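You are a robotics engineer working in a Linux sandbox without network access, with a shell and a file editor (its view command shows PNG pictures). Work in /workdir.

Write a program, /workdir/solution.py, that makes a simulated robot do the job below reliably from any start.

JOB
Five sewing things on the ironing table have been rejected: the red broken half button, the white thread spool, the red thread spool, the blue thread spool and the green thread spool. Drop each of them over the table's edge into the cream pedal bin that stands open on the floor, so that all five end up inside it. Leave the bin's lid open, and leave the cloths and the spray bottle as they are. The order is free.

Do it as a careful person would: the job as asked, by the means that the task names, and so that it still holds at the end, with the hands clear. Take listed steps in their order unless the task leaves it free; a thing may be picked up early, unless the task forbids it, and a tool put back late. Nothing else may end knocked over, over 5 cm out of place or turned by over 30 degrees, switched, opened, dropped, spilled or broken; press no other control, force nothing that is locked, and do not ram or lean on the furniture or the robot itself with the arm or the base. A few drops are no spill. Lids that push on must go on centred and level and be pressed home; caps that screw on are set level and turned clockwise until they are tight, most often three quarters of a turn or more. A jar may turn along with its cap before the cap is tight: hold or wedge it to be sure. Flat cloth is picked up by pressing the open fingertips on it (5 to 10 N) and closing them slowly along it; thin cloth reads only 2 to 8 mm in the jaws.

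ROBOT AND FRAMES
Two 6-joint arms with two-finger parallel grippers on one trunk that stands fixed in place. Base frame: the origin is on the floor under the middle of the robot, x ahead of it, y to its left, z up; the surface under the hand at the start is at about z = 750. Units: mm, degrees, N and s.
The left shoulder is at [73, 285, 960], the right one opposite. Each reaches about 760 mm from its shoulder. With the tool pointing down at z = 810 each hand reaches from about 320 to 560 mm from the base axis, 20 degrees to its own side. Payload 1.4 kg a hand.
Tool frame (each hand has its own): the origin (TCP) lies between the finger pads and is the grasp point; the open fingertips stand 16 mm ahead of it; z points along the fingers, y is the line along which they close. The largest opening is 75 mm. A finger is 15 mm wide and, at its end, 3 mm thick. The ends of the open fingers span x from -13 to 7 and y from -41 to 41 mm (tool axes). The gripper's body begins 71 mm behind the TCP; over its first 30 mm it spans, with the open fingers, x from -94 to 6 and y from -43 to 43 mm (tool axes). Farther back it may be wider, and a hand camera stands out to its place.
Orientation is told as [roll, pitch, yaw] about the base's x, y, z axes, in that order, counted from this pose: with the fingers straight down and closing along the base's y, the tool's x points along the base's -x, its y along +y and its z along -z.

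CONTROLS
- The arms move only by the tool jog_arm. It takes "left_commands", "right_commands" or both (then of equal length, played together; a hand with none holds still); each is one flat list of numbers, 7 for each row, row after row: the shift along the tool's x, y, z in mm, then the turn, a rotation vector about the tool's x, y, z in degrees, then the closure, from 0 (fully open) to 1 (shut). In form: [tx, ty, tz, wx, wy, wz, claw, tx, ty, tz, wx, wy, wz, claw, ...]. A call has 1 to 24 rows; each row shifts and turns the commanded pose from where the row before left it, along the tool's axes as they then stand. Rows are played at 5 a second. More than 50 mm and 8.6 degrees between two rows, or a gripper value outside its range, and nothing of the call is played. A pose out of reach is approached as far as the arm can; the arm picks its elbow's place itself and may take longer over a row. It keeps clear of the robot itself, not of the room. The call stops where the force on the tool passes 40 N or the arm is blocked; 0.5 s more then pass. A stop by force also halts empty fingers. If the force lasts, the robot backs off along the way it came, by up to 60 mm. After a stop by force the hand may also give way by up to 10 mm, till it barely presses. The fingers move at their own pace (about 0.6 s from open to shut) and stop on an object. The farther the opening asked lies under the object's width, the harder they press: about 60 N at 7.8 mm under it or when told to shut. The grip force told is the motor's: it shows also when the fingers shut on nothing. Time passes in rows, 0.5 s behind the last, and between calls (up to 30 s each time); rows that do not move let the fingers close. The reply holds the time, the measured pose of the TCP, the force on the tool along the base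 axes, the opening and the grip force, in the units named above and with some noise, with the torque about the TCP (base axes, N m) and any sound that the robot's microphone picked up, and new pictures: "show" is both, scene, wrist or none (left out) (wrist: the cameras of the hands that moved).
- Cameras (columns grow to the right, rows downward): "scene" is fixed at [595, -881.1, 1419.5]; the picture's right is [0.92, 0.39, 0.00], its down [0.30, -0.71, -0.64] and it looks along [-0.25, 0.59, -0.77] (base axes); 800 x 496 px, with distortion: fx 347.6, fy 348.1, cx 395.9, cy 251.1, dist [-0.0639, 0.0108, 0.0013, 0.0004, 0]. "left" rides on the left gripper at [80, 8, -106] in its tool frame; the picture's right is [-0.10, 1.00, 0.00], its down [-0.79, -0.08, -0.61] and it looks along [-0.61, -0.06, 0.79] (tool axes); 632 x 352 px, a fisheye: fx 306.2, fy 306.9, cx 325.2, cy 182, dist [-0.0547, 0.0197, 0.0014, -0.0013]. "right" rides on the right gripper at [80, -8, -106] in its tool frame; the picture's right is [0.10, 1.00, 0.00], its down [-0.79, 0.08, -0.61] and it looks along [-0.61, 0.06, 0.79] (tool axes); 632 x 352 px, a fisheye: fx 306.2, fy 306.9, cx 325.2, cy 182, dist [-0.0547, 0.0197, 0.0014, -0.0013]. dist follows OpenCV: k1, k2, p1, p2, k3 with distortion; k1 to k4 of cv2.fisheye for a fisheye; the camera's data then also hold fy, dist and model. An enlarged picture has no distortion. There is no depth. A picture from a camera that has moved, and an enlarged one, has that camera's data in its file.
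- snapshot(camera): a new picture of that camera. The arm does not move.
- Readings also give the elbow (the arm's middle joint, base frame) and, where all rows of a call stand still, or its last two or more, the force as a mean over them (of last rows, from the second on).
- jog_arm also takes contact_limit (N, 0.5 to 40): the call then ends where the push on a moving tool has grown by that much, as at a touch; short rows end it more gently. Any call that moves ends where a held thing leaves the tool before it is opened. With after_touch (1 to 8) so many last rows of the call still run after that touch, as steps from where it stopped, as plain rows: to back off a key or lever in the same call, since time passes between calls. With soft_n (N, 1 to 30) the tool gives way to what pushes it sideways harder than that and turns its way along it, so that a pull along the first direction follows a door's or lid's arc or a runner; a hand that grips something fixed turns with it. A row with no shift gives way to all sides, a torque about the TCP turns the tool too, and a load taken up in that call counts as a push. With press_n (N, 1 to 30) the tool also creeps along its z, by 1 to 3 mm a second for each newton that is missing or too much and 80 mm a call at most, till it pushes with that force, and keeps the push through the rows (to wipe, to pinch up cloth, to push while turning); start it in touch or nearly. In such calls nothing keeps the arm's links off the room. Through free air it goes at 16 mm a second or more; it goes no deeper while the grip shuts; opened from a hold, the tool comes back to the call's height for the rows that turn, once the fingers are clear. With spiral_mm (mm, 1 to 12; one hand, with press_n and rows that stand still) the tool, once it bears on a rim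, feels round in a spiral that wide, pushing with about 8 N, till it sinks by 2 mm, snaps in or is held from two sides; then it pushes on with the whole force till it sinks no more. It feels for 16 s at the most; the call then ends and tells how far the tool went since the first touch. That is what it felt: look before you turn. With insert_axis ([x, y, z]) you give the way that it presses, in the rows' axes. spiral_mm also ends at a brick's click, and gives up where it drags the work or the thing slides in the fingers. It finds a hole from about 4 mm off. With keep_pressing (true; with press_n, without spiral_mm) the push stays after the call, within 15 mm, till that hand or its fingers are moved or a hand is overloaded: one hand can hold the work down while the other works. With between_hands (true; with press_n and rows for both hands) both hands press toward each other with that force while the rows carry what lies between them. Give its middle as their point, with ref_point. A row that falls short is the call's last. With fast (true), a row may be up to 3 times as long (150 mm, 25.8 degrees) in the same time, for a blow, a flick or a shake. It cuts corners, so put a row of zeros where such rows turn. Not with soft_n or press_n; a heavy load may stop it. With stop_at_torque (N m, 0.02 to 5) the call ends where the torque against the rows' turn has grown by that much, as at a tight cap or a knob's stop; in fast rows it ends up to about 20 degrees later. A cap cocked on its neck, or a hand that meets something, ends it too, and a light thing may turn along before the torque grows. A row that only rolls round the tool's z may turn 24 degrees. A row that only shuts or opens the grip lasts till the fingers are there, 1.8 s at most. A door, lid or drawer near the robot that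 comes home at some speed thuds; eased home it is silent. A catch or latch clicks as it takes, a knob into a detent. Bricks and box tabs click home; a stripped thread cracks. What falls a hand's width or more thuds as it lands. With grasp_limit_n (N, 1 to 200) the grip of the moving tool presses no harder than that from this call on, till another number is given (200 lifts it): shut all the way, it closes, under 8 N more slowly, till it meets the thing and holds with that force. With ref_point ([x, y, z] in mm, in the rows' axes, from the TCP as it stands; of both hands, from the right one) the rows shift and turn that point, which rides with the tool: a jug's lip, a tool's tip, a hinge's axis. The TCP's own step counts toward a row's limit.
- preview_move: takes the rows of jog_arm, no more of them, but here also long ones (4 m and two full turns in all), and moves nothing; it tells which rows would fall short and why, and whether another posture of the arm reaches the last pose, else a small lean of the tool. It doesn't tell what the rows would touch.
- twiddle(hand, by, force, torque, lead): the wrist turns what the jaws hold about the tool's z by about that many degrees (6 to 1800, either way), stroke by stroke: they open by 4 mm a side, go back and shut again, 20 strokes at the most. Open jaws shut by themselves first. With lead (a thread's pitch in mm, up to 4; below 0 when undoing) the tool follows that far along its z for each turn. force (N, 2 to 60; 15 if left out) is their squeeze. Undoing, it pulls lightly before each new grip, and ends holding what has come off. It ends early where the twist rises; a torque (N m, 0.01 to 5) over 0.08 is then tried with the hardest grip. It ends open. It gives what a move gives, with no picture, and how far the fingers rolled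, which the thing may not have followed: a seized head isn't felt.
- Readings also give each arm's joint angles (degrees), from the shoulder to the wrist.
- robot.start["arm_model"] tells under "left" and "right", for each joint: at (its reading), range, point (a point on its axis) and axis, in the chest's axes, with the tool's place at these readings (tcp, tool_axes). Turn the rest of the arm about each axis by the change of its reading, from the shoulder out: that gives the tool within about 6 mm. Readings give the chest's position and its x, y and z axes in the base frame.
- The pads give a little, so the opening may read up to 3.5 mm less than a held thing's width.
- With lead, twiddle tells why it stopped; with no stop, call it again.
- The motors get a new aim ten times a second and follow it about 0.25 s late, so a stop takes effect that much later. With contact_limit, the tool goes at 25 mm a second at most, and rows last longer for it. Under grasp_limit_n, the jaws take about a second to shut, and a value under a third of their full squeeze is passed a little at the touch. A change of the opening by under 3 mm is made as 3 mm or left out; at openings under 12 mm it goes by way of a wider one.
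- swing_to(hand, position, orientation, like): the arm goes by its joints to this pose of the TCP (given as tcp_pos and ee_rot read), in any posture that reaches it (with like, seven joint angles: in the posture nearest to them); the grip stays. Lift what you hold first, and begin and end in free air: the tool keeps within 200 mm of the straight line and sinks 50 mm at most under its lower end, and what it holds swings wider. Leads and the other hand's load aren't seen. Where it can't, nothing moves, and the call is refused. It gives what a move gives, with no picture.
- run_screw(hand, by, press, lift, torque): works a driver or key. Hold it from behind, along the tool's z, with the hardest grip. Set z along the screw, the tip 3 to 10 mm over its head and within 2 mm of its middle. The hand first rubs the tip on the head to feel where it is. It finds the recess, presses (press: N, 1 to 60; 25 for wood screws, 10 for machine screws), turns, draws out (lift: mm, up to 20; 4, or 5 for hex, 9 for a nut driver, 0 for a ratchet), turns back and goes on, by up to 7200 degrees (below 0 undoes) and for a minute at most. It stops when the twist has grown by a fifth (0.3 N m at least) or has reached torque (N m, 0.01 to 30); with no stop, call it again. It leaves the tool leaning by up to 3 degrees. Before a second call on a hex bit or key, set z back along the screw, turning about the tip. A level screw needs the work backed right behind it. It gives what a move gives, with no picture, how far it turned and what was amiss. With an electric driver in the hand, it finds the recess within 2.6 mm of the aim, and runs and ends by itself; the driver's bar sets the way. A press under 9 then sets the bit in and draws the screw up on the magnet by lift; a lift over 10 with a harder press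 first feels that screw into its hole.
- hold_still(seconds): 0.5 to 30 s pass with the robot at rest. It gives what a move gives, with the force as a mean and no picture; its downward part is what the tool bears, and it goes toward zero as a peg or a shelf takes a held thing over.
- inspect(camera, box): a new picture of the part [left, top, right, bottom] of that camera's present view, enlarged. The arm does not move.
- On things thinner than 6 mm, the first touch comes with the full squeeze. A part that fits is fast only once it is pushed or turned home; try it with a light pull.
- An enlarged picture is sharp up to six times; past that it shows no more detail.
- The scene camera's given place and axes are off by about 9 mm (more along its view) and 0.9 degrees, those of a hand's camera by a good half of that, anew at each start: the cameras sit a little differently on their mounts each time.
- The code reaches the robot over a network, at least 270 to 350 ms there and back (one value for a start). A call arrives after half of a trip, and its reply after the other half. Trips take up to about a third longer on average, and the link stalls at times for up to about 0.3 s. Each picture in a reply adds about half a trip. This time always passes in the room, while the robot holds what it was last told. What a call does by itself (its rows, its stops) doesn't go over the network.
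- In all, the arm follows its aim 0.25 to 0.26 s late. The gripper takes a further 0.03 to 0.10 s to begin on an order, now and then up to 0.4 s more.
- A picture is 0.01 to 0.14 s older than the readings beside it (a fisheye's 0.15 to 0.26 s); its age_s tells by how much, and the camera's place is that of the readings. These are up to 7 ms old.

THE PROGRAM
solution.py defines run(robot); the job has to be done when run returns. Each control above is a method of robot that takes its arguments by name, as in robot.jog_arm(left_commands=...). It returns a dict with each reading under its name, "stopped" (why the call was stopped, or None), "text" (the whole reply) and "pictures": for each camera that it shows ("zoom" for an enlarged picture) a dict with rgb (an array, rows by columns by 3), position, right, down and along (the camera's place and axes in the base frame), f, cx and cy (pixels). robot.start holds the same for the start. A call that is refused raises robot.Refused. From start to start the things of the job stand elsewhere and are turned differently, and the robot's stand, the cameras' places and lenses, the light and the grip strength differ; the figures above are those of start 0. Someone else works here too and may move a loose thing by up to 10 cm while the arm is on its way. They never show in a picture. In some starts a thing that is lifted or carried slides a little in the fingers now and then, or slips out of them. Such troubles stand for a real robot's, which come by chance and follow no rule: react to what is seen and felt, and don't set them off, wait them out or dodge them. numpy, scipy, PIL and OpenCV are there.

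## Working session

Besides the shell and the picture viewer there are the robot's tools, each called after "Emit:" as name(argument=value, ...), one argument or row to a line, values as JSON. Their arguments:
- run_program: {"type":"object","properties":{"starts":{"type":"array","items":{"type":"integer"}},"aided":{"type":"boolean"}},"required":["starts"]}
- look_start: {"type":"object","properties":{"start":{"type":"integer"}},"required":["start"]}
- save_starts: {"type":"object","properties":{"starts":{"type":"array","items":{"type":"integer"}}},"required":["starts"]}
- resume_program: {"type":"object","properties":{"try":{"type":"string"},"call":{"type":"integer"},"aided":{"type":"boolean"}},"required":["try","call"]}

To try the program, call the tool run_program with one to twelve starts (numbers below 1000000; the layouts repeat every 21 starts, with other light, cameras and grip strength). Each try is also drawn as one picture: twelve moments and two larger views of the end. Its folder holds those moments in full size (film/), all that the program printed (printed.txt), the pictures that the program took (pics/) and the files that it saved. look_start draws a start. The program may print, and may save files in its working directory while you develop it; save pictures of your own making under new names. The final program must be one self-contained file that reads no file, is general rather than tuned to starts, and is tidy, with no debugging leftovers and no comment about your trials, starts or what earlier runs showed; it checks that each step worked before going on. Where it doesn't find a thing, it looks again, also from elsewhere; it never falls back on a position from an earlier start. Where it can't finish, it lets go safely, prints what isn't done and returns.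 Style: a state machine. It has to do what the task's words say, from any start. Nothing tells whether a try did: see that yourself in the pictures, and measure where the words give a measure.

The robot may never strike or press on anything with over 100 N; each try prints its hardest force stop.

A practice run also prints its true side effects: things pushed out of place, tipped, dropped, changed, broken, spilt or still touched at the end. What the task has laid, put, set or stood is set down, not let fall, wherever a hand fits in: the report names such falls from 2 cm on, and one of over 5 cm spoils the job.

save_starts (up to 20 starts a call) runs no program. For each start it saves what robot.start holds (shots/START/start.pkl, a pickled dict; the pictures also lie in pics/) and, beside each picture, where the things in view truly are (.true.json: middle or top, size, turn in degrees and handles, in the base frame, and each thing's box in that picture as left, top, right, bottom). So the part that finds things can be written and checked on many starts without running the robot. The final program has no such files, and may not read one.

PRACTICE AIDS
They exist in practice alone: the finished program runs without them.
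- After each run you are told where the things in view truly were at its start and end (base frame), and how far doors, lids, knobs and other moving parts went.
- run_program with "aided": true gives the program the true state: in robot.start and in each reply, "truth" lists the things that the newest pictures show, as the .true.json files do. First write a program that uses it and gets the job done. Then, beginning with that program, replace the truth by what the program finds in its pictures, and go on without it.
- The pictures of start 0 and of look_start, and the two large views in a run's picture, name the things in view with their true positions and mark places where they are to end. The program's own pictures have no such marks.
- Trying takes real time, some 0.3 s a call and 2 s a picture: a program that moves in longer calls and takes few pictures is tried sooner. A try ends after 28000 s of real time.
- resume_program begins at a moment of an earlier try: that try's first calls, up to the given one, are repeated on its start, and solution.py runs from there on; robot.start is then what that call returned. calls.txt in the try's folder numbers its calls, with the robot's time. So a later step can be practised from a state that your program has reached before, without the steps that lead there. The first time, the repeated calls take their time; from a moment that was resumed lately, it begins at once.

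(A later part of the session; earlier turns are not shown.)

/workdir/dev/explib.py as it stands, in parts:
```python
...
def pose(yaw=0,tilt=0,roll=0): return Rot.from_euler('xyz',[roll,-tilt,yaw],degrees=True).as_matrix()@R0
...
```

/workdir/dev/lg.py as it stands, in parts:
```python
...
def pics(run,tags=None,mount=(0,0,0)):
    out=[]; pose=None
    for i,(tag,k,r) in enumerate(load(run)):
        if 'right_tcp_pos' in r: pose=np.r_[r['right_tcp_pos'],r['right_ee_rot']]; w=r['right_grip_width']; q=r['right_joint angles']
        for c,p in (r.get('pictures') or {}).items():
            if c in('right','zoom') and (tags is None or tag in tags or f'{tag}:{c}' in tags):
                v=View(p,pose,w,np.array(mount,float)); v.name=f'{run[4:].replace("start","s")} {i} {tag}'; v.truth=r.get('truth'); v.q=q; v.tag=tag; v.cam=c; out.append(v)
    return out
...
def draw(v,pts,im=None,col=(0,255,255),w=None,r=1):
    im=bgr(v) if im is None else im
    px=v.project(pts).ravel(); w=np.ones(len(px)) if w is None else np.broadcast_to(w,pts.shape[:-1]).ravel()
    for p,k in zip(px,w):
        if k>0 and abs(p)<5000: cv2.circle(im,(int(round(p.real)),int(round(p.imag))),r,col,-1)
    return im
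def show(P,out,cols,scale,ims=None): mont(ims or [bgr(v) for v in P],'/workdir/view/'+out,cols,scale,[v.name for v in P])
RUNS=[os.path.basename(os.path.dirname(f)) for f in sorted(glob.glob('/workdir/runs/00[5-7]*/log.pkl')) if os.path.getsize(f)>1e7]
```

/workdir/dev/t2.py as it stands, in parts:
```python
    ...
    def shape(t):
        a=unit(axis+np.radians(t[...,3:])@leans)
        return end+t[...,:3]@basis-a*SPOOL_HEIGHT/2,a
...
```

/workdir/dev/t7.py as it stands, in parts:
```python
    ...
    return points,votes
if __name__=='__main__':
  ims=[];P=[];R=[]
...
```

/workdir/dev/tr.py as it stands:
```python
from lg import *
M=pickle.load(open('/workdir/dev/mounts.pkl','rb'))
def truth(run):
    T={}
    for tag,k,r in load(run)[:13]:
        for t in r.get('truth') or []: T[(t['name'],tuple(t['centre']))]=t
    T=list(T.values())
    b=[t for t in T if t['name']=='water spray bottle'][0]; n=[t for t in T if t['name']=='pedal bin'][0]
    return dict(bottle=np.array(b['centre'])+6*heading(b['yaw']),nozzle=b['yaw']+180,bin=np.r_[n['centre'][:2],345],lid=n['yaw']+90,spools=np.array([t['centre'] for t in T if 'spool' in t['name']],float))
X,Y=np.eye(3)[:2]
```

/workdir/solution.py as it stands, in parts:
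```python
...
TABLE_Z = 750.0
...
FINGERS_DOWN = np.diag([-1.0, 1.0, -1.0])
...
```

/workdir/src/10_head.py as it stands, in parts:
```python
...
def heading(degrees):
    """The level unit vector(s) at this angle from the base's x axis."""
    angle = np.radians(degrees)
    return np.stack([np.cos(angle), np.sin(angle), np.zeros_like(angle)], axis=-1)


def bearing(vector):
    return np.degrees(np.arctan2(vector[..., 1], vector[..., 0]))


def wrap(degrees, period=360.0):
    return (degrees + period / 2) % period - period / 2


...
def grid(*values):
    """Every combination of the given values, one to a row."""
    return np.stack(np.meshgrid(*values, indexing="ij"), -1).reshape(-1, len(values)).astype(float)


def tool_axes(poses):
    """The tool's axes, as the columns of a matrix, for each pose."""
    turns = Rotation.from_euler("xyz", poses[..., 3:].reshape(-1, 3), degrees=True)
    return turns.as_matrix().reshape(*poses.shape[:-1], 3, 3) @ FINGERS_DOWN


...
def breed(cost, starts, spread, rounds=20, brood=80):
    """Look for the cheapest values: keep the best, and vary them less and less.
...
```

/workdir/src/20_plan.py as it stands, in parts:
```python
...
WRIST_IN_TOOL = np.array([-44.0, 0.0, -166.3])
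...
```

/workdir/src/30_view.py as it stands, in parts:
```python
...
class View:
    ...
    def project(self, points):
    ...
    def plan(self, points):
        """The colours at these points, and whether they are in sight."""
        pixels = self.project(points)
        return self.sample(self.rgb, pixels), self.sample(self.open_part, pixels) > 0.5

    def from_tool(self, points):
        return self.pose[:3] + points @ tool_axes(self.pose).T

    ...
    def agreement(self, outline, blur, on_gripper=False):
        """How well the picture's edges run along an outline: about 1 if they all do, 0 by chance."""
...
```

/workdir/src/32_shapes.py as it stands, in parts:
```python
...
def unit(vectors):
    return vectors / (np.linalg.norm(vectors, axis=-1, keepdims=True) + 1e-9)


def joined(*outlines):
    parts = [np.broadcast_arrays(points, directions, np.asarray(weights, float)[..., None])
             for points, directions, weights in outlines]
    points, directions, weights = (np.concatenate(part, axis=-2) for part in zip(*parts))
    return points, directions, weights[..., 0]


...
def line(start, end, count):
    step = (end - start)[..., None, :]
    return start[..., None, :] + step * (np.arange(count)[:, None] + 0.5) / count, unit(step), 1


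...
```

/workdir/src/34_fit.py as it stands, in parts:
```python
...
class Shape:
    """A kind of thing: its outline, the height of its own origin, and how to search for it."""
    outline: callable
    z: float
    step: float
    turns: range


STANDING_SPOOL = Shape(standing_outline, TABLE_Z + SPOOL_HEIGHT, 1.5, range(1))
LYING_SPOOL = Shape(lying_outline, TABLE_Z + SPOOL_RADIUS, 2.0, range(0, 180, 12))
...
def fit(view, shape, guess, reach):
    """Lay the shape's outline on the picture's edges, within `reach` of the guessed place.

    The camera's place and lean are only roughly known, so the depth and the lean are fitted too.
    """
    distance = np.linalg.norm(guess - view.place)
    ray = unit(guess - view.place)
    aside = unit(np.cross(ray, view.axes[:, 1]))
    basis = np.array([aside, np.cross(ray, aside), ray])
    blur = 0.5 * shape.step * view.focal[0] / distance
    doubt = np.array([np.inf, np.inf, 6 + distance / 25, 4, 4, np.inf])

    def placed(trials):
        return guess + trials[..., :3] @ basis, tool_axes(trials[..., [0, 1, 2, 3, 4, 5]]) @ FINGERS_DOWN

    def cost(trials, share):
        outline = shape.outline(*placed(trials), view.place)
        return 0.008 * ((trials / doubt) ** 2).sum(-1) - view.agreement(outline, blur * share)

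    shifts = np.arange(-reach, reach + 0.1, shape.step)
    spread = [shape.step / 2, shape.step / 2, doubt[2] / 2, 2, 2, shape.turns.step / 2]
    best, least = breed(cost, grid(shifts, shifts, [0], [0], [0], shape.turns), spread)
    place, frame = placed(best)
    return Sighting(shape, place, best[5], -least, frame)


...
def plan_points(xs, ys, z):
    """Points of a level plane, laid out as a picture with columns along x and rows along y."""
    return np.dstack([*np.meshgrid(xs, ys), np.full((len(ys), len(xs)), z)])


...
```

View /workdir/view/a.png

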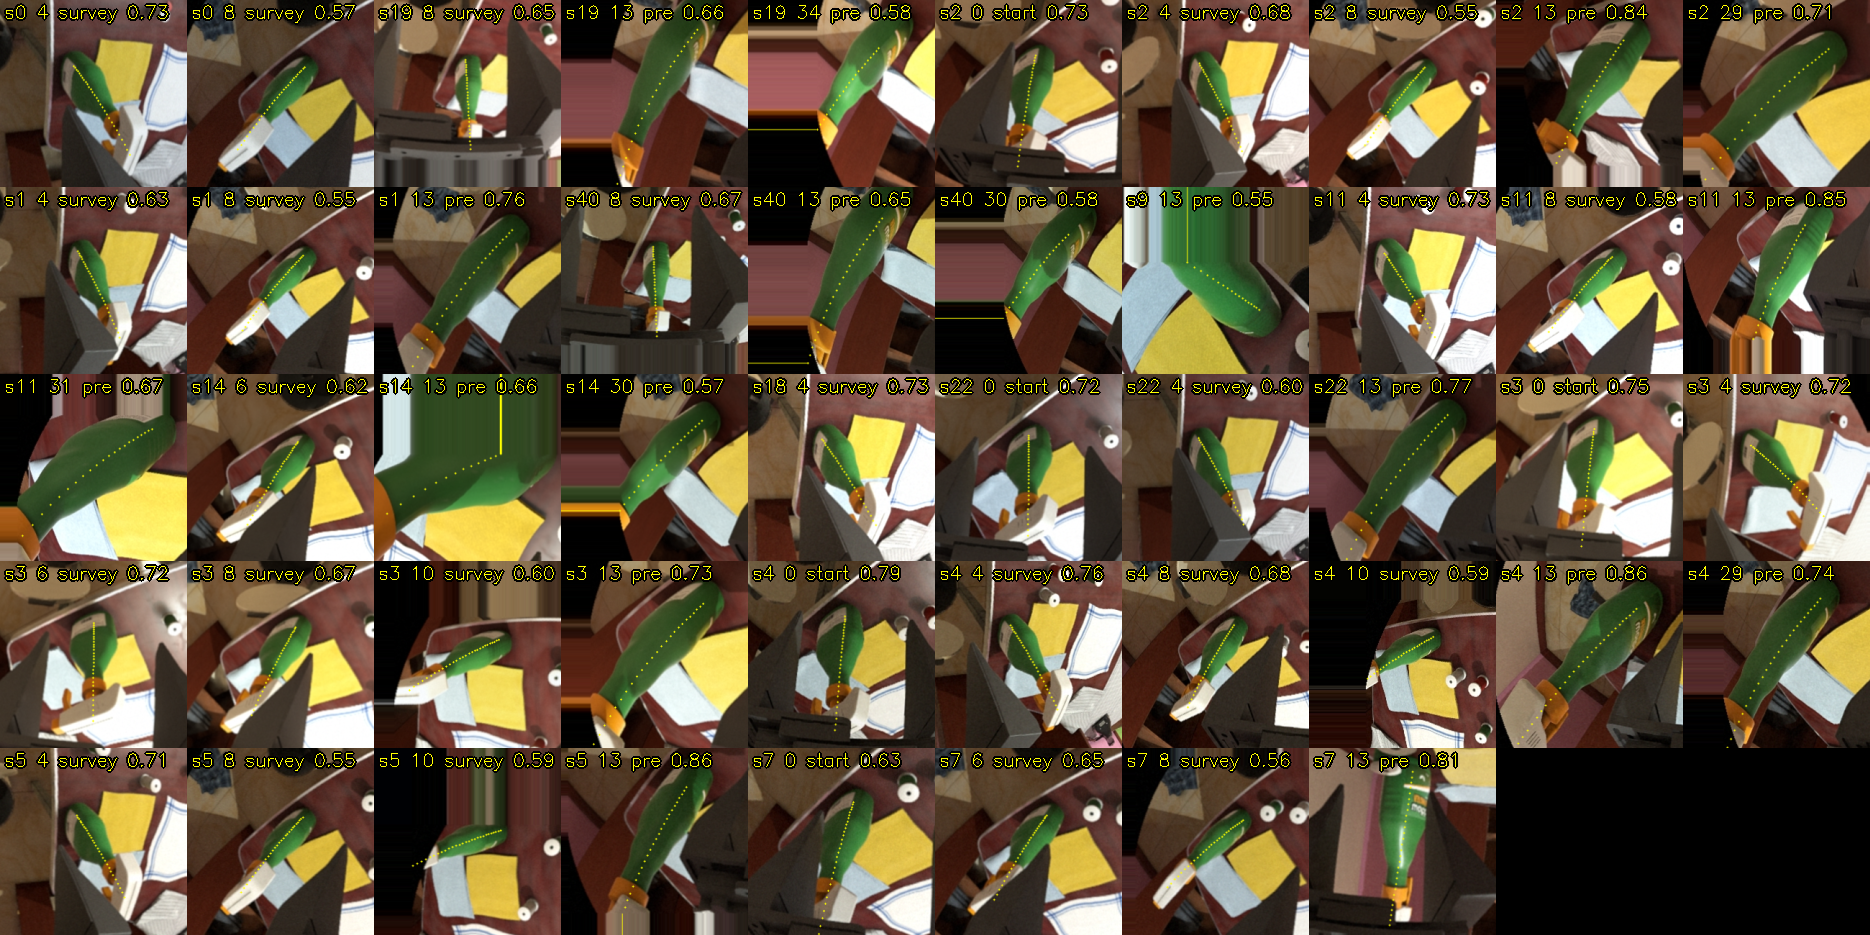

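```bash
cd /workdir; python - <<'E'
p='src/34_fit.py'; s=open(p).read()
s=s.replace('''    turns: range

''','''    turns: range
    leans: tuple = (0,)

''')
s=s.replace("grid(shifts, shifts, [0], [0], [0], shape.turns)","grid(shifts, shifts, [0], shape.leans, shape.leans, shape.turns)")
s=s.replace("tool_axes(trials[..., [0, 1, 2, 3, 4, 5]]) @ FINGERS_DOWN","tool_axes(trials) @ FINGERS_DOWN")
open(p,'w').write(s)
E
cd dev; cat > t8.py <<'E'
from tr import *
LID=dict(r=127,out=147,up=130,lean=0,rim=125,dz=0)
def rim_outline(c,frame,_): return joined(arc(c,frame[...,0],frame[...,1],LID['rim'],60))
def bin_outline(c,frame,_):
    up=frame[...,2]+np.radians(LID['lean'])*frame[...,0]
    return joined(rim_outline(c,frame,_),arc(c+LID['out']*frame[...,0]+LID['up']*frame[...,2],up,frame[...,1],LID['r'],70,300))
RIM=Shape(rim_outline,345,6,range(1)); BIN=Shape(bin_outline,345,4,range(0,360,5),tuple(np.arange(-4.5,5,1.5)))
def bin_guess(view):
    points=plan_points(np.arange(-100,900,6),np.arange(-1000,300,6),345)
    colours,seen=view.plan(points)
    dark=np.float32(np.where(seen,colours.max(-1)<42,0.3))
    radii=6*np.hypot(*np.mgrid[-28:29,-28:29])
    inside,around=np.float32(radii<110),np.float32((radii>138)&(radii<165))
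    r=cv2.filter2D(dark,-1,inside/inside.sum()-around/around.sum())
    return points.reshape(-1,3)[r.argmax()],r.max()
if __name__=='__main__':
  ims=[];P=[];R=[]
  for run in RUNS:
    T=truth(run); out=[]
    V=pics(run,['survey'],M[run])[:2]+pics(run,['overbin'],M[run])[:4:3]+pics(run,['after:right'],M[run])[:1]+pics(run,['lower'],M[run])
    for v in V:
        g,s=bin_guess(v)
        if s<0.5: out.append('%s none %.2f'%(v.tag,s)); continue
        t=time.time(); r=fit(v,RIM,g,24); f=fit(v,BIN,r.place,0)
        lean=f.frame@Rotation.from_euler('z',-f.turn,degrees=True).as_matrix()
        lev=v.pose[:3]+lean.T@(f.place-v.pose[:3])
        out.append('%s %.2f %.2f %.2f raw%s lev%s %.0f'%(v.tag[:2],s,r.score,f.score,(f.place-T['bin']).round().astype(int).tolist(),(lev-T['bin']).round().astype(int).tolist(),wrap(f.turn-T['lid'])))
        o=bin_outline(f.place,f.frame,v.place); im=draw(v,o[0]); c=v.project(f.place)
        ims.append(cv2.getRectSubPix(im,(330,260),(float(c.real),max(130.,float(c.imag))))); v.name+=' %.2f'%f.score; P.append(v); R.append((v,f))
    print(run[4:],' | '.join(out).replace(', ',','))
  show(P[:56],'a.png',8,0.72,ims[:56])
  for it in range(3):
    for k,st in(('r',1.5),('out',1.5),('up',1.5),('lean',.5),('rim',.7)):
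        c=LID[k]; xs=c+st*np.arange(-6,7); sc=[]
        for x in xs:
            LID[k]=x; sc.append(np.mean([v.agreement(bin_outline(f.place,f.frame,0),1) for v,f in R]))
        LID[k]=xs[np.argmax(sc)]
    print(LID,max(sc)); R=[(v,fit(v,BIN,f.place,0)) for v,f in R]
E
python t8.py
```

```text
start0 su 0.97 0.82 0.69 raw[-17,-56,-42] lev[-47,-71,-40] 8 | su 0.55 0.42 0.31 raw[18,-55,-51] lev[22,9,-70] -119 | ov 0.91 0.54 0.52 raw[-23,-37,-36] lev[-63,-48,-31] 9 | ov 0.91 0.57 0.53 raw[-21,-34,-32] lev[-59,-43,-28] 8 | af 0.94 0.67 0.57 raw[-24,-36,-36] lev[-63,-46,-32] 9
start19 su 0.97 0.80 0.66 raw[24,63,-78] lev[48,6,-82] 136 | su 1.00 0.78 0.62 raw[-3,44,-82] lev[27,-18,-80] -81 | ov 0.83 0.57 0.42 raw[-26,16,-42] lev[21,-7,-43] -3 | ov 0.72 0.51 0.43 raw[-21,16,-18] lev[0,-41,-17] 6 | af 0.93 0.76 0.48 raw[-29,17,-45] lev[-36,20,-44] 0
start2 su 0.99 0.78 0.60 raw[14,-23,-45] lev[63,-17,-39] -6 | su 0.61 0.38 0.41 raw[19,-13,-53] lev[56,-43,-38] -3 | ov 0.93 0.62 0.45 raw[1,-13,-46] lev[50,-1,-44] 4 | ov 0.95 0.68 0.50 raw[0,-14,-43] lev[40,-10,-42] 5 | af 0.98 0.74 0.54 raw[1,-14,-42] lev[44,-4,-41] 4
start1 su 1.00 0.77 0.53 raw[17,-20,-56] lev[24,-51,-45] 3 | survey none 0.46 | ov 0.86 0.56 0.42 raw[5,-12,-43] lev[59,-34,-39] 3 | ov 0.78 0.56 0.43 raw[4,-11,-45] lev[32,-11,-45] 2 | af 0.97 0.71 0.52 raw[6,-13,-40] lev[35,-38,-38] 4 | lo 0.62 0.43 0.29 raw[1,-21,0] lev[1,-22,1] 4 | lo 0.65 0.48 0.31 raw[-3,-18,-3] lev[-4,-17,-3] 2 | lo 0.64 0.44 0.30 raw[0,-18,-4] lev[1,-16,-5] 2 | lo 0.62 0.44 0.29 raw[3,-21,-1] lev[3,-22,0] 3 | lo 0.70 0.46 0.29 raw[4,-20,0] lev[4,-21,0] 3
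start40 su 0.92 0.72 0.56 raw[18,62,-68] lev[13,-3,-90] -83 | su 1.00 0.69 0.55 raw[0,44,-83] lev[10,-15,-89] -82 | ov 0.83 0.47 0.39 raw[-26,15,-40] lev[34,-39,-38] -2 | ov 0.88 0.47 0.37 raw[-25,17,-3] lev[-5,-2,-4] 1 | af 0.95 0.61 0.42 raw[-26,16,-39] lev[32,-3,-39] -4
start9 su 0.97 0.70 0.66 raw[34,-45,0] lev[9,-79,8] 169 | su 0.64 0.45 0.51 raw[54,-7,25] lev[43,-102,66] 169 | ov 0.93 0.49 0.42 raw[10,-48,-45] lev[-36,-52,-43] -3 | ov 0.80 0.40 0.35 raw[11,-42,0] lev[26,-72,4] -7 | af 0.97 0.57 0.45 raw[13,-47,-26] lev[-19,-96,-18] -7
start11 su 0.98 0.66 0.52 raw[2,-36,-61] lev[39,-74,-48] -93 | su 0.58 0.41 0.40 raw[9,-22,-60] lev[-52,-40,-55] -94 | ov 0.88 0.50 0.38 raw[-9,-18,-43] lev[-23,-13,-43] 2 | ov 0.90 0.51 0.36 raw[-10,-18,-43] lev[-23,-12,-43] 1 | af 0.98 0.68 0.45 raw[-9,-17,-44] lev[-23,-16,-43] 1
start14 su 0.97 0.69 0.74 raw[33,-39,-46] lev[-6,-159,-12] -79 | su 0.73 0.42 0.35 raw[8,15,-11] lev[-33,-22,-2] -86 | ov 0.85 0.50 0.34 raw[10,-18,-42] lev[-14,7,-42] -7 | ov 0.82 0.48 0.35 raw[15,-12,-20] lev[45,7,-18] -73 | af 0.96 0.68 0.44 raw[11,-13,-21] lev[-1,0,-21] -67
start18 su 0.95 0.74 0.61 raw[43,-21,-49] lev[-26,-49,-51] 3 | su 0.64 0.44 0.37 raw[34,9,-63] lev[15,19,-66] -94 | ov 0.71 0.48 0.43 raw[19,-15,-42] lev[-35,-22,-41] 3 | ov 0.73 0.41 0.38 raw[18,-10,-22] lev[-58,-13,-19] 5 | af 0.89 0.65 0.49 raw[19,-14,-41] lev[-34,-20,-40] 3
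start22 su 1.00 0.76 0.54 raw[28,-20,-54] lev[21,-31,-51] 84 | survey none 0.44 | ov 0.87 0.54 0.40 raw[10,-13,-46] lev[28,-20,-46] 3 | ov 0.90 0.57 0.45 raw[12,-13,-40] lev[65,-49,-34] 5 | af 0.97 0.72 0.52 raw[11,-14,-41] lev[4,-47,-39] -3 | lo 0.66 0.48 0.30 raw[0,-18,-10] lev[-2,-15,-10] 3 | lo 0.70 0.49 0.33 raw[5,-21,-16] lev[7,-22,-16] 4 | lo 0.81 0.52 0.37 raw[9,-19,-23] lev[34,-20,-22] 3 | lo 0.86 0.54 0.40 raw[10,-21,-29] lev[22,-36,-28] 5 | lo 0.79 0.53 0.35 raw[8,-20,-22] lev[19,-23,-21] 4
start3 su 0.93 0.67 0.54 raw[-11,-24,-60] lev[72,-27,-46] -4 | su 0.70 0.42 0.43 raw[-1,-24,-57] lev[73,-38,-47] -2 | ov 0.95 0.74 0.52 raw[-14,-13,-43] lev[43,3,-42] 6 | ov 0.89 0.67 0.50 raw[-15,-12,-45] lev[31,24,-44] 3 | af 0.95 0.73 0.55 raw[-13,-13,-41] lev[46,-14,-39] -3
start4 su 1.00 0.71 0.52 raw[1,-75,-54] lev[-27,-63,-62] 130 | su 0.94 0.63 0.52 raw[37,-52,-27] lev[27,-80,-20] 7 | ov 0.94 0.50 0.41 raw[-1,-48,-39] lev[28,-74,-36] -3 | ov 0.93 0.55 0.39 raw[-1,-48,-35] lev[36,-56,-33] 178 | af 0.95 0.60 0.47 raw[0,-47,-38] lev[23,-43,-38] 6
start5 su 0.98 0.70 0.58 raw[-5,-64,-44] lev[44,7,-57] 1 | su 0.58 0.47 0.31 raw[18,-49,-9] lev[-5,-87,8] -77 | ov 0.87 0.51 0.32 raw[-20,-42,-37] lev[-34,-43,-37] 137 | ov 0.80 0.51 0.35 raw[-19,-42,-40] lev[-35,-30,-40] -4 | af 0.94 0.71 0.43 raw[-20,-42,-41] lev[-37,-44,-40] -4
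start7 su 0.96 0.72 0.57 raw[-6,-6,-58] lev[23,-10,-54] 0 | survey none 0.39 | ov 0.79 0.52 0.45 raw[-7,9,-38] lev[-23,-6,-38] 2 | ov 0.91 0.56 0.45 raw[-7,9,-35] lev[-23,-9,-35] 0 | af 0.99 0.74 0.54 raw[-7,8,-37] lev[-21,-5,-37] 2
{'r': np.float64(127.0), 'out': np.float64(147.0), 'up': np.float64(130.0), 'lean': np.float64(0.0), 'rim': np.float64(125.0), 'dz': 0} 0.46490885816714506
{'r': np.float64(127.0), 'out': np.float64(147.0), 'up': np.float64(130.0), 'lean': np.float64(0.0), 'rim': np.float64(125.0), 'dz': 0} 0.466796947080873
{'r': np.float64(127.0), 'out': np.float64(147.0), 'up': np.float64(130.0), 'lean': np.float64(0.0), 'rim': np.float64(125.0), 'dz': 0} 0.46825775755993193
```

View /workdir/view/a.png

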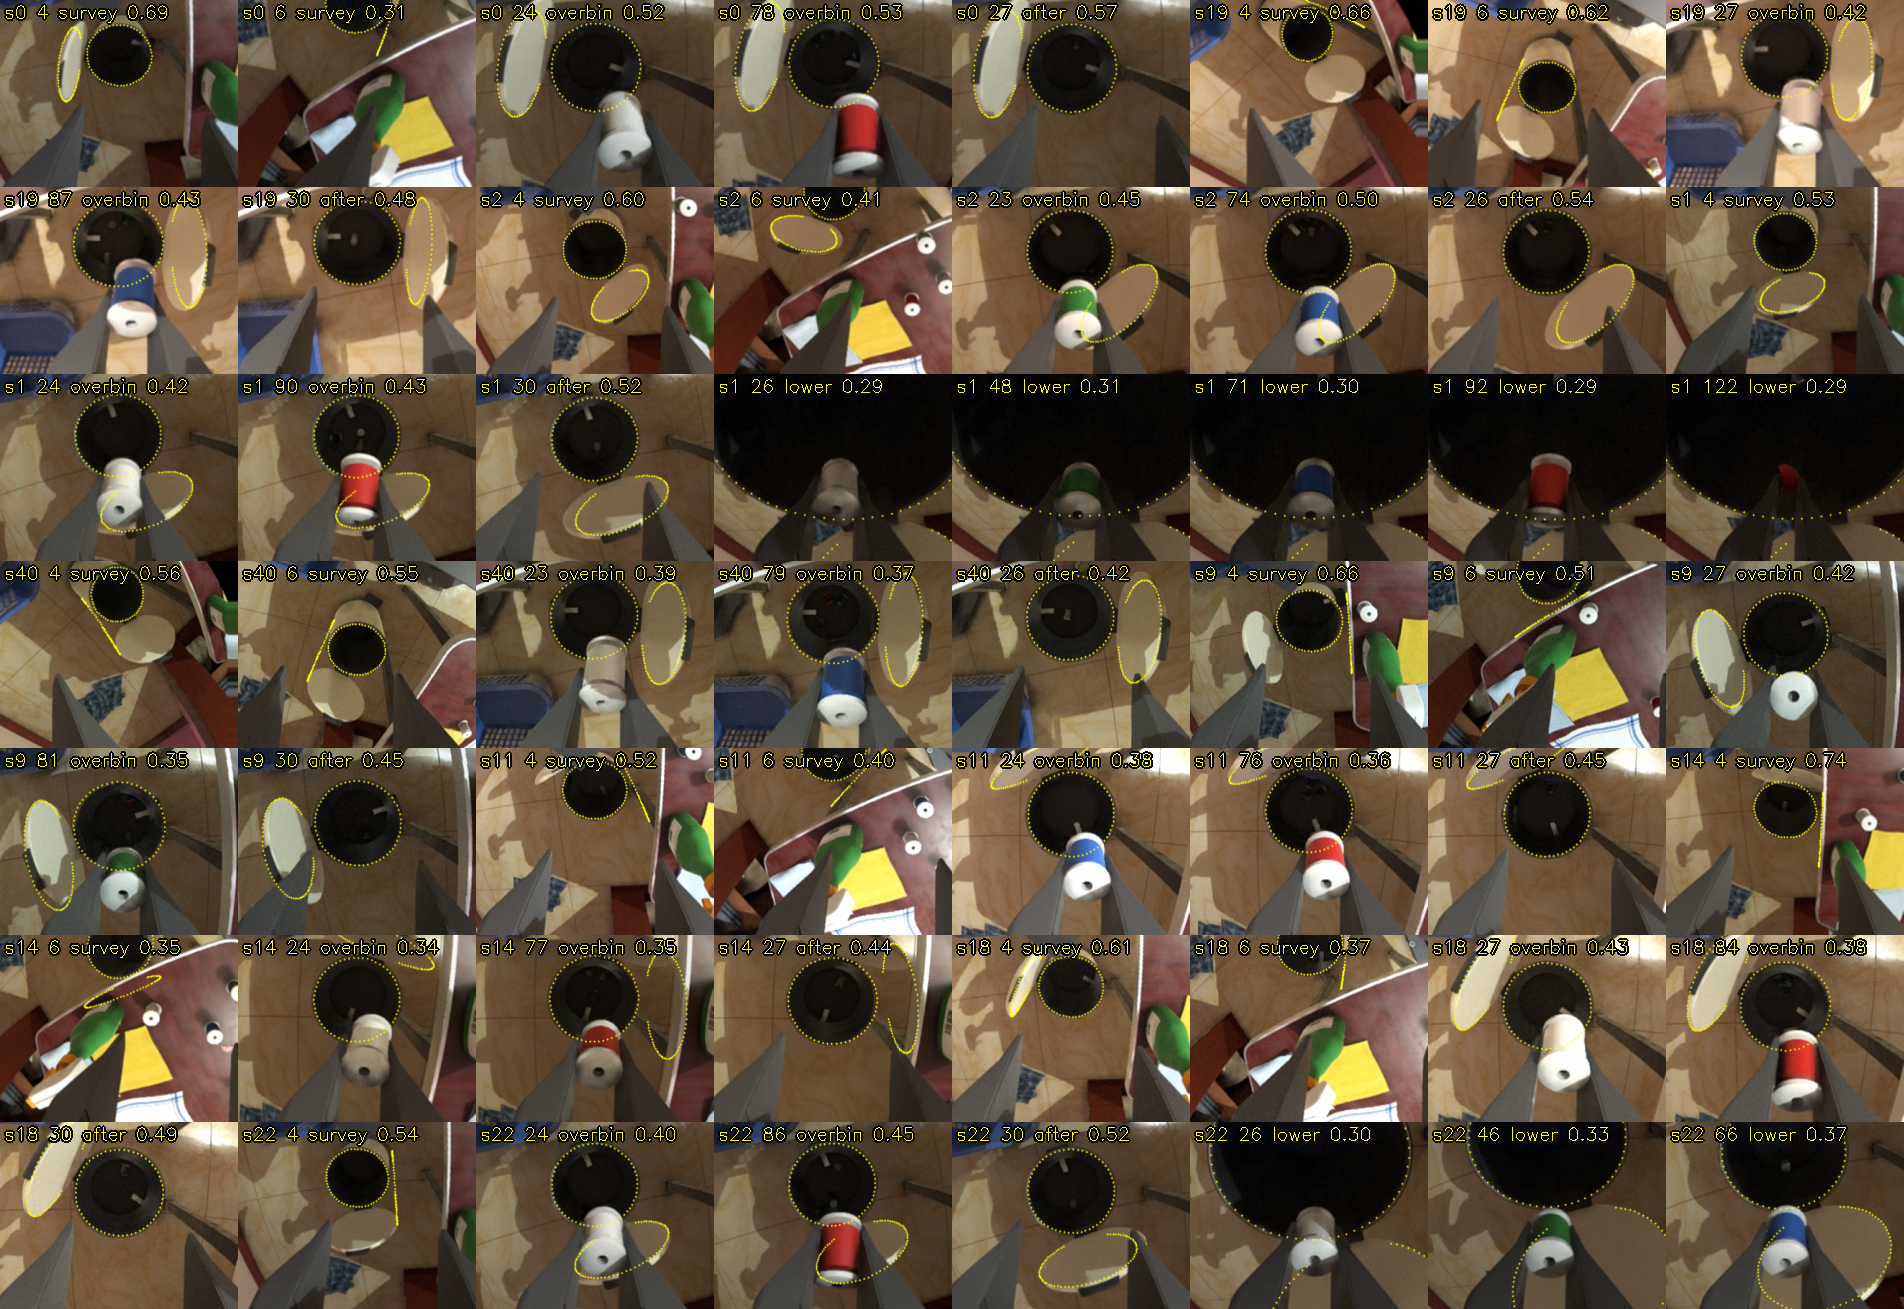

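```bash
cd /workdir/dev; cat > t9.py <<'E'
from t8 import *
import t8
LID['rim']=116.5
R=[]
for run in RUNS:
    T=truth(run)
    for v in pics(run,['survey'],M[run])[:2]+pics(run,['after:right'],M[run])[:1]:
        g,s=bin_guess(v)
        if s<0.9: continue
        r=fit(v,RIM,g,24); W=v.from_tool(WRIST_IN_TOOL)
        rot=Rotation.align_vectors([unit(r.place-W)],[unit(T['bin']-W)])[0]
        place=W+rot.apply(T['bin']-W); frame=rot.as_matrix()@Rotation.from_euler('z',T['lid'],degrees=True).as_matrix()
        R.append([v,r.place,frame]); print('%.0f'%(r.place-place)[2],end=' ')
print()
def lid(c,frame,p):
    up=frame[...,2]+np.radians(p[...,3:4])*frame[...,0]
    return joined(arc(c+p[...,1:2]*frame[...,0]+p[...,2:3]*frame[...,2],up,frame[...,1],p[...,0:1,None],70,330))
def cost(t,share): return -np.mean([v.agreement(lid(c,np.broadcast_to(f,(len(t),3,3)),t),max(2,4*share)) for v,c,f in R],0)
p,c=breed(cost,grid(np.arange(105,131,5),np.arange(120,156,5),np.arange(105,146,5),np.arange(-12,13,4)),[2,2,2,2]); print(p,c)
ims=[]
for v,c,f in R:
    im=draw(v,lid(c,f,p)[0][::2]); q=v.project(c); ims.append(cv2.getRectSubPix(im,(300,230),(float(q.real),max(115.,float(q.imag)))))
show([r[0] for r in R][:24],'a.png',6,1.05,ims[:24])
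E
python t9.py
```

```text
15 4 -14 -14 -3 -5 0 -8 2 -7 -5 0 8 7 -3 2 2 5 18 -7 2 -11 -4 3 1 6 6 5 -5 4 
[125.9 135.5 128.8   5.2] -0.5242060566206833
```

View /workdir/view/a.png

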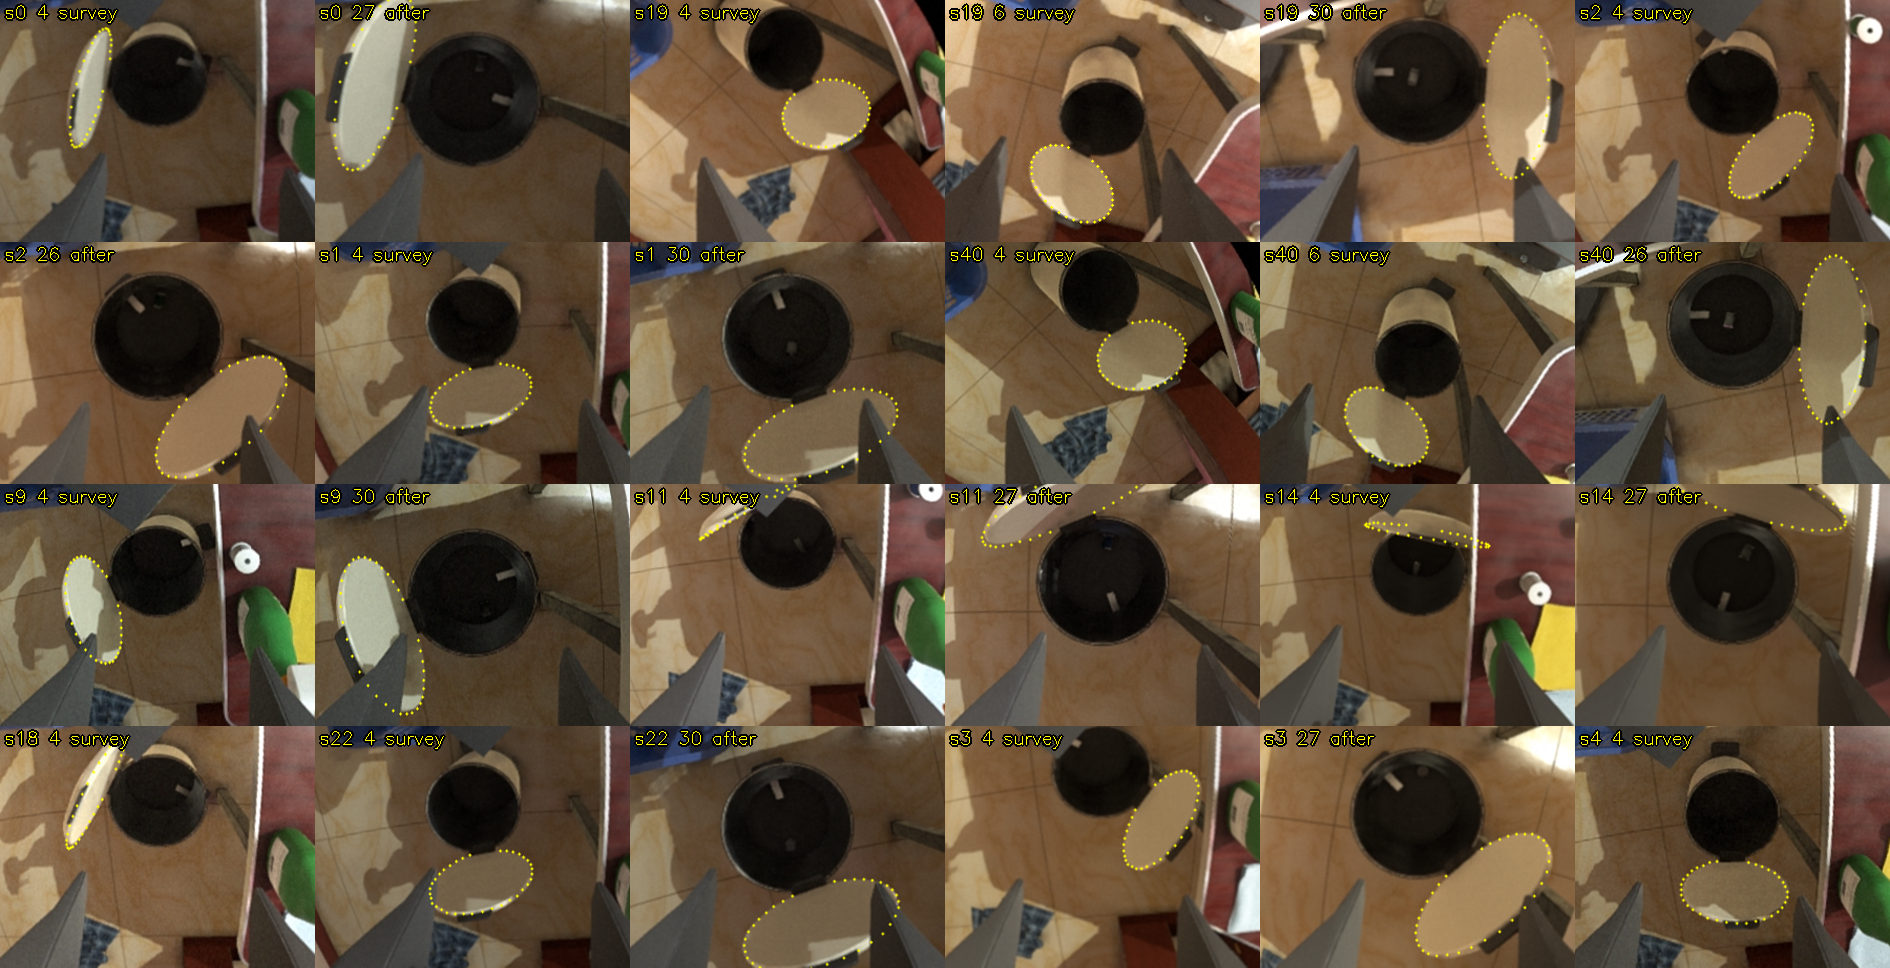

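```bash
cd /workdir/dev; cat > t10.py <<'E'
from t8 import *
LID.update(rim=116.5,r=126,out=135.5,up=129,lean=5)
BIN=Shape(bin_outline,345,4,range(0,360,4),tuple(np.arange(-4.5,5,1.5)))
for run in RUNS:
    T=truth(run); out=[]
    V=pics(run,['overbin'],M[run])[:4:3]+pics(run,['after:right'],M[run])[:2]+pics(run,['lower'],M[run])[:3]
    for v in V:
        g,s=bin_guess(v)
        r=fit(v,RIM,g,24); f=fit(v,BIN,r.place,0)
        lean=f.frame@Rotation.from_euler('z',-f.turn,degrees=True).as_matrix()
        W=v.from_tool(WRIST_IN_TOOL)
        lev=W+lean.T@(f.place-W)
        # margin to best other heading
        G=grid([0],[0],[0],BIN.leans,BIN.leans,BIN.turns); sc=v.agreement(bin_outline(np.broadcast_to(r.place,(len(G),3)),tool_axes(G)@FINGERS_DOWN,0),1)-0.008*((G[:,3:5]/4)**2).sum(1)
        near=np.abs(wrap(G[:,5]-T['lid']))<25
        out.append('%s %.2f %+.2f %s %s %.0f'%(v.tag[:2],f.score,sc[near].max()-sc[~near].max(),(f.place-T['bin']).round().astype(int).tolist()[:2],(lev-T['bin']).round().astype(int).tolist()[:2],wrap(f.turn-T['lid'])))
    print(run[9:],' | '.join(out).replace(', ',','))
E
python t10.py
```

```text
0 ov 0.54 +0.10 [-22,-30] [1,9] 2 | ov 0.54 +0.09 [-21,-28] [-9,30] 2 | af 0.58 +0.15 [-22,-30] [-22,-3] 3 | af 0.59 +0.13 [-21,-29] [5,0] 2
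19 ov 0.63 +0.25 [-26,18] [3,-20] 2 | ov 0.60 +0.24 [-25,19] [5,-19] 1 | af 0.66 +0.16 [-25,19] [8,-3] 1 | af 0.67 +0.16 [-25,18] [4,-14] 1
2 ov 0.49 +0.09 [-3,-10] [-11,1] 0 | ov 0.56 +0.15 [-5,-10] [-17,4] 0 | af 0.69 +0.22 [-4,-10] [-15,-2] 1 | af 0.68 +0.21 [-3,-10] [-17,-7] 1
1 ov 0.49 +0.11 [2,-9] [3,-23] 0 | ov 0.45 +0.09 [2,-8] [-2,-23] 1 | af 0.65 +0.18 [2,-8] [-16,-5] -0 | af 0.65 +0.20 [2,-7] [-16,-9] -0 | lo 0.29 +0.06 [-4,-13] [-4,-22] 3 | lo 0.31 -0.03 [-7,-11] [-10,-13] 1 | lo 0.32 +0.02 [-3,-11] [-2,-10] -0
40 ov 0.53 +0.19 [-25,18] [2,-29] 2 | ov 0.50 +0.14 [-26,19] [23,-8] 1 | af 0.56 +0.14 [-25,18] [-6,-27] 2 | af 0.57 +0.14 [-26,17] [-2,-30] 2
9 ov 0.45 +0.06 [8,-41] [-18,-26] 0 | ov 0.34 -0.00 [10,-34] [59,-36] -4 | af 0.55 +0.12 [9,-41] [-19,3] 1 | af 0.56 +0.16 [10,-40] [-17,3] 1
11 ov 0.40 +0.05 [-12,-13] [-28,30] 2 | ov 0.40 +0.06 [-13,-13] [-27,27] 1 | af 0.48 +0.06 [-12,-13] [-25,25] 1 | af 0.49 +0.08 [-11,-12] [-29,28] 1
14 ov 0.41 +0.00 [7,-16] [-9,-27] -3 | ov 0.42 +0.00 [8,-15] [-11,-28] -3 | af 0.52 -0.02 [6,-16] [-19,-27] -3 | af 0.54 +0.01 [7,-17] [-24,-31] -3
18 ov 0.49 +0.11 [17,-11] [-8,14] -1 | ov 0.46 +0.14 [17,-12] [-8,0] -2 | af 0.54 +0.14 [16,-10] [-9,17] -1 | af 0.56 +0.15 [17,-11] [-9,10] -2
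22 ov 0.46 +0.09 [7,-10] [4,-21] 1 | ov 0.47 +0.06 [7,-9] [8,-13] -0 | af 0.57 +0.07 [8,-9] [-21,-23] 1 | af 0.61 +0.13 [8,-9] [-15,-4] 0 | lo 0.35 +0.03 [-3,-12] [-6,-11] 1 | lo 0.39 +0.08 [0,-15] [-11,-20] 3 | lo 0.42 +0.09 [2,-14] [-5,-14] 1
3 ov 0.59 +0.09 [-17,-11] [22,-1] 2 | ov 0.52 +0.06 [-18,-12] [-12,-13] 1 | af 0.72 +0.17 [-18,-11] [-6,-9] 1 | af 0.70 +0.16 [-17,-10] [-8,-3] 1
4 ov 0.43 +0.06 [-5,-42] [-2,-14] 1 | ov 0.45 +0.07 [-5,-42] [-3,-9] 1 | af 0.57 +0.10 [-5,-42] [-24,-6] 2 | af 0.56 +0.14 [-5,-43] [-20,-5] 2
5 ov 0.41 +0.06 [-20,-36] [-21,-13] 0 | ov 0.44 +0.05 [-19,-36] [3,-11] 1 | af 0.50 +0.04 [-20,-37] [-15,-11] 1 | af 0.51 +0.05 [-19,-36] [-13,-10] 0
7 ov 0.45 +0.05 [-4,11] [29,0] -1 | ov 0.47 +0.07 [-4,11] [28,-2] -1 | af 0.50 +0.04 [-5,12] [-14,18] 2 | af 0.53 +0.07 [-2,11] [32,-2] -2
```

```bash
cd /workdir/dev; cat > t11.py <<'E'
from t8 import *
LID.update(rim=116.5,r=126,out=135.5,up=129,lean=5)
def table_edge(view,over,bottle):
    foot=np.r_[over[:2],TABLE_Z]
    def cost(t,share):
        inward,along=heading(t[:,0]),heading(t[:,0]+90); middle=foot+t[:,1:]*inward
        margin=((bottle-middle)*inward).sum(-1)
        return -view.agreement(joined(line(middle-170*along,middle+170*along,60)),3*share)+np.abs(margin-65)//60*0.2+(t[:,1]<20)
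    t,c=breed(cost,grid(bearing(bottle-foot)+np.arange(-70,71,1.5),np.arange(20,320,2)),[1,2],rounds=10)
    return t,-c
ims=[];P=[]
for run in RUNS:
    T=truth(run); out=[]
    for v in pics(run,['overbin'],M[run])[:4:3]+pics(run,['after:right'],M[run])[:1]:
        t,c=table_edge(v,v.pose,T['bottle']); n=heading(T['nozzle']+90); mid=np.r_[v.pose[:2],750]+t[1]*heading(t[0])
        out.append('%.2f ang %.0f off %.0f bottle %.0f'%(c,wrap(t[0]-T['nozzle']-90),t[1],(T['bottle']-mid)@heading(t[0])))
    ims.append(draw(v,line(mid-170*heading(t[0]+90),mid+170*heading(t[0]+90),40)[0],r=2)); P.append(v)
    print(run[9:],' | '.join(out))
show(P,'a.png',4,0.72,ims)
E
python t11.py
```

```text
0 0.58 ang 3 off 128 bottle 61 | 0.58 ang 3 off 131 bottle 61 | 0.45 ang 3 off 128 bottle 61
19 0.40 ang 0 off 95 bottle 44 | 0.42 ang 0 off 95 bottle 44 | 0.40 ang 0 off 95 bottle 44
2 0.67 ang 1 off 181 bottle 46 | 0.67 ang 1 off 177 bottle 47 | 0.66 ang 1 off 181 bottle 46
1 0.63 ang 1 off 235 bottle 43 | 0.64 ang 0 off 235 bottle 41 | 0.64 ang 1 off 239 bottle 41
40 0.40 ang 0 off 95 bottle 44 | 0.42 ang 0 off 94 bottle 44 | 0.39 ang 0 off 96 bottle 44
9 0.55 ang 3 off 100 bottle 69 | 0.59 ang 3 off 108 bottle 63 | 0.42 ang 3 off 106 bottle 64
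11 0.54 ang -1 off 118 bottle 52 | 0.54 ang -1 off 116 bottle 52 | 0.41 ang -1 off 118 bottle 51
14 0.42 ang -2 off 81 bottle 48 | 0.44 ang -2 off 84 bottle 46 | 0.33 ang -2 off 81 bottle 48
18 0.52 ang 0 off 129 bottle 51 | 0.51 ang 0 off 128 bottle 51 | 0.39 ang 0 off 130 bottle 51
22 0.60 ang 2 off 236 bottle 41 | 0.60 ang 2 off 237 bottle 40 | 0.60 ang 2 off 239 bottle 38
3 0.46 ang 0 off 107 bottle 54 | 0.46 ang 0 off 108 bottle 54 | 0.31 ang 3 off 115 bottle 50
4 0.45 ang 3 off 90 bottle 57 | 0.45 ang 3 off 88 bottle 57 | 0.36 ang 3 off 89 bottle 57
5 0.53 ang 3 off 156 bottle 67 | 0.56 ang 3 off 156 bottle 66 | 0.52 ang 3 off 157 bottle 66
7 0.16 ang 68 off 66 bottle 69 | 0.17 ang 67 off 67 bottle 72 | 0.16 ang 68 off 66 bottle 69
```

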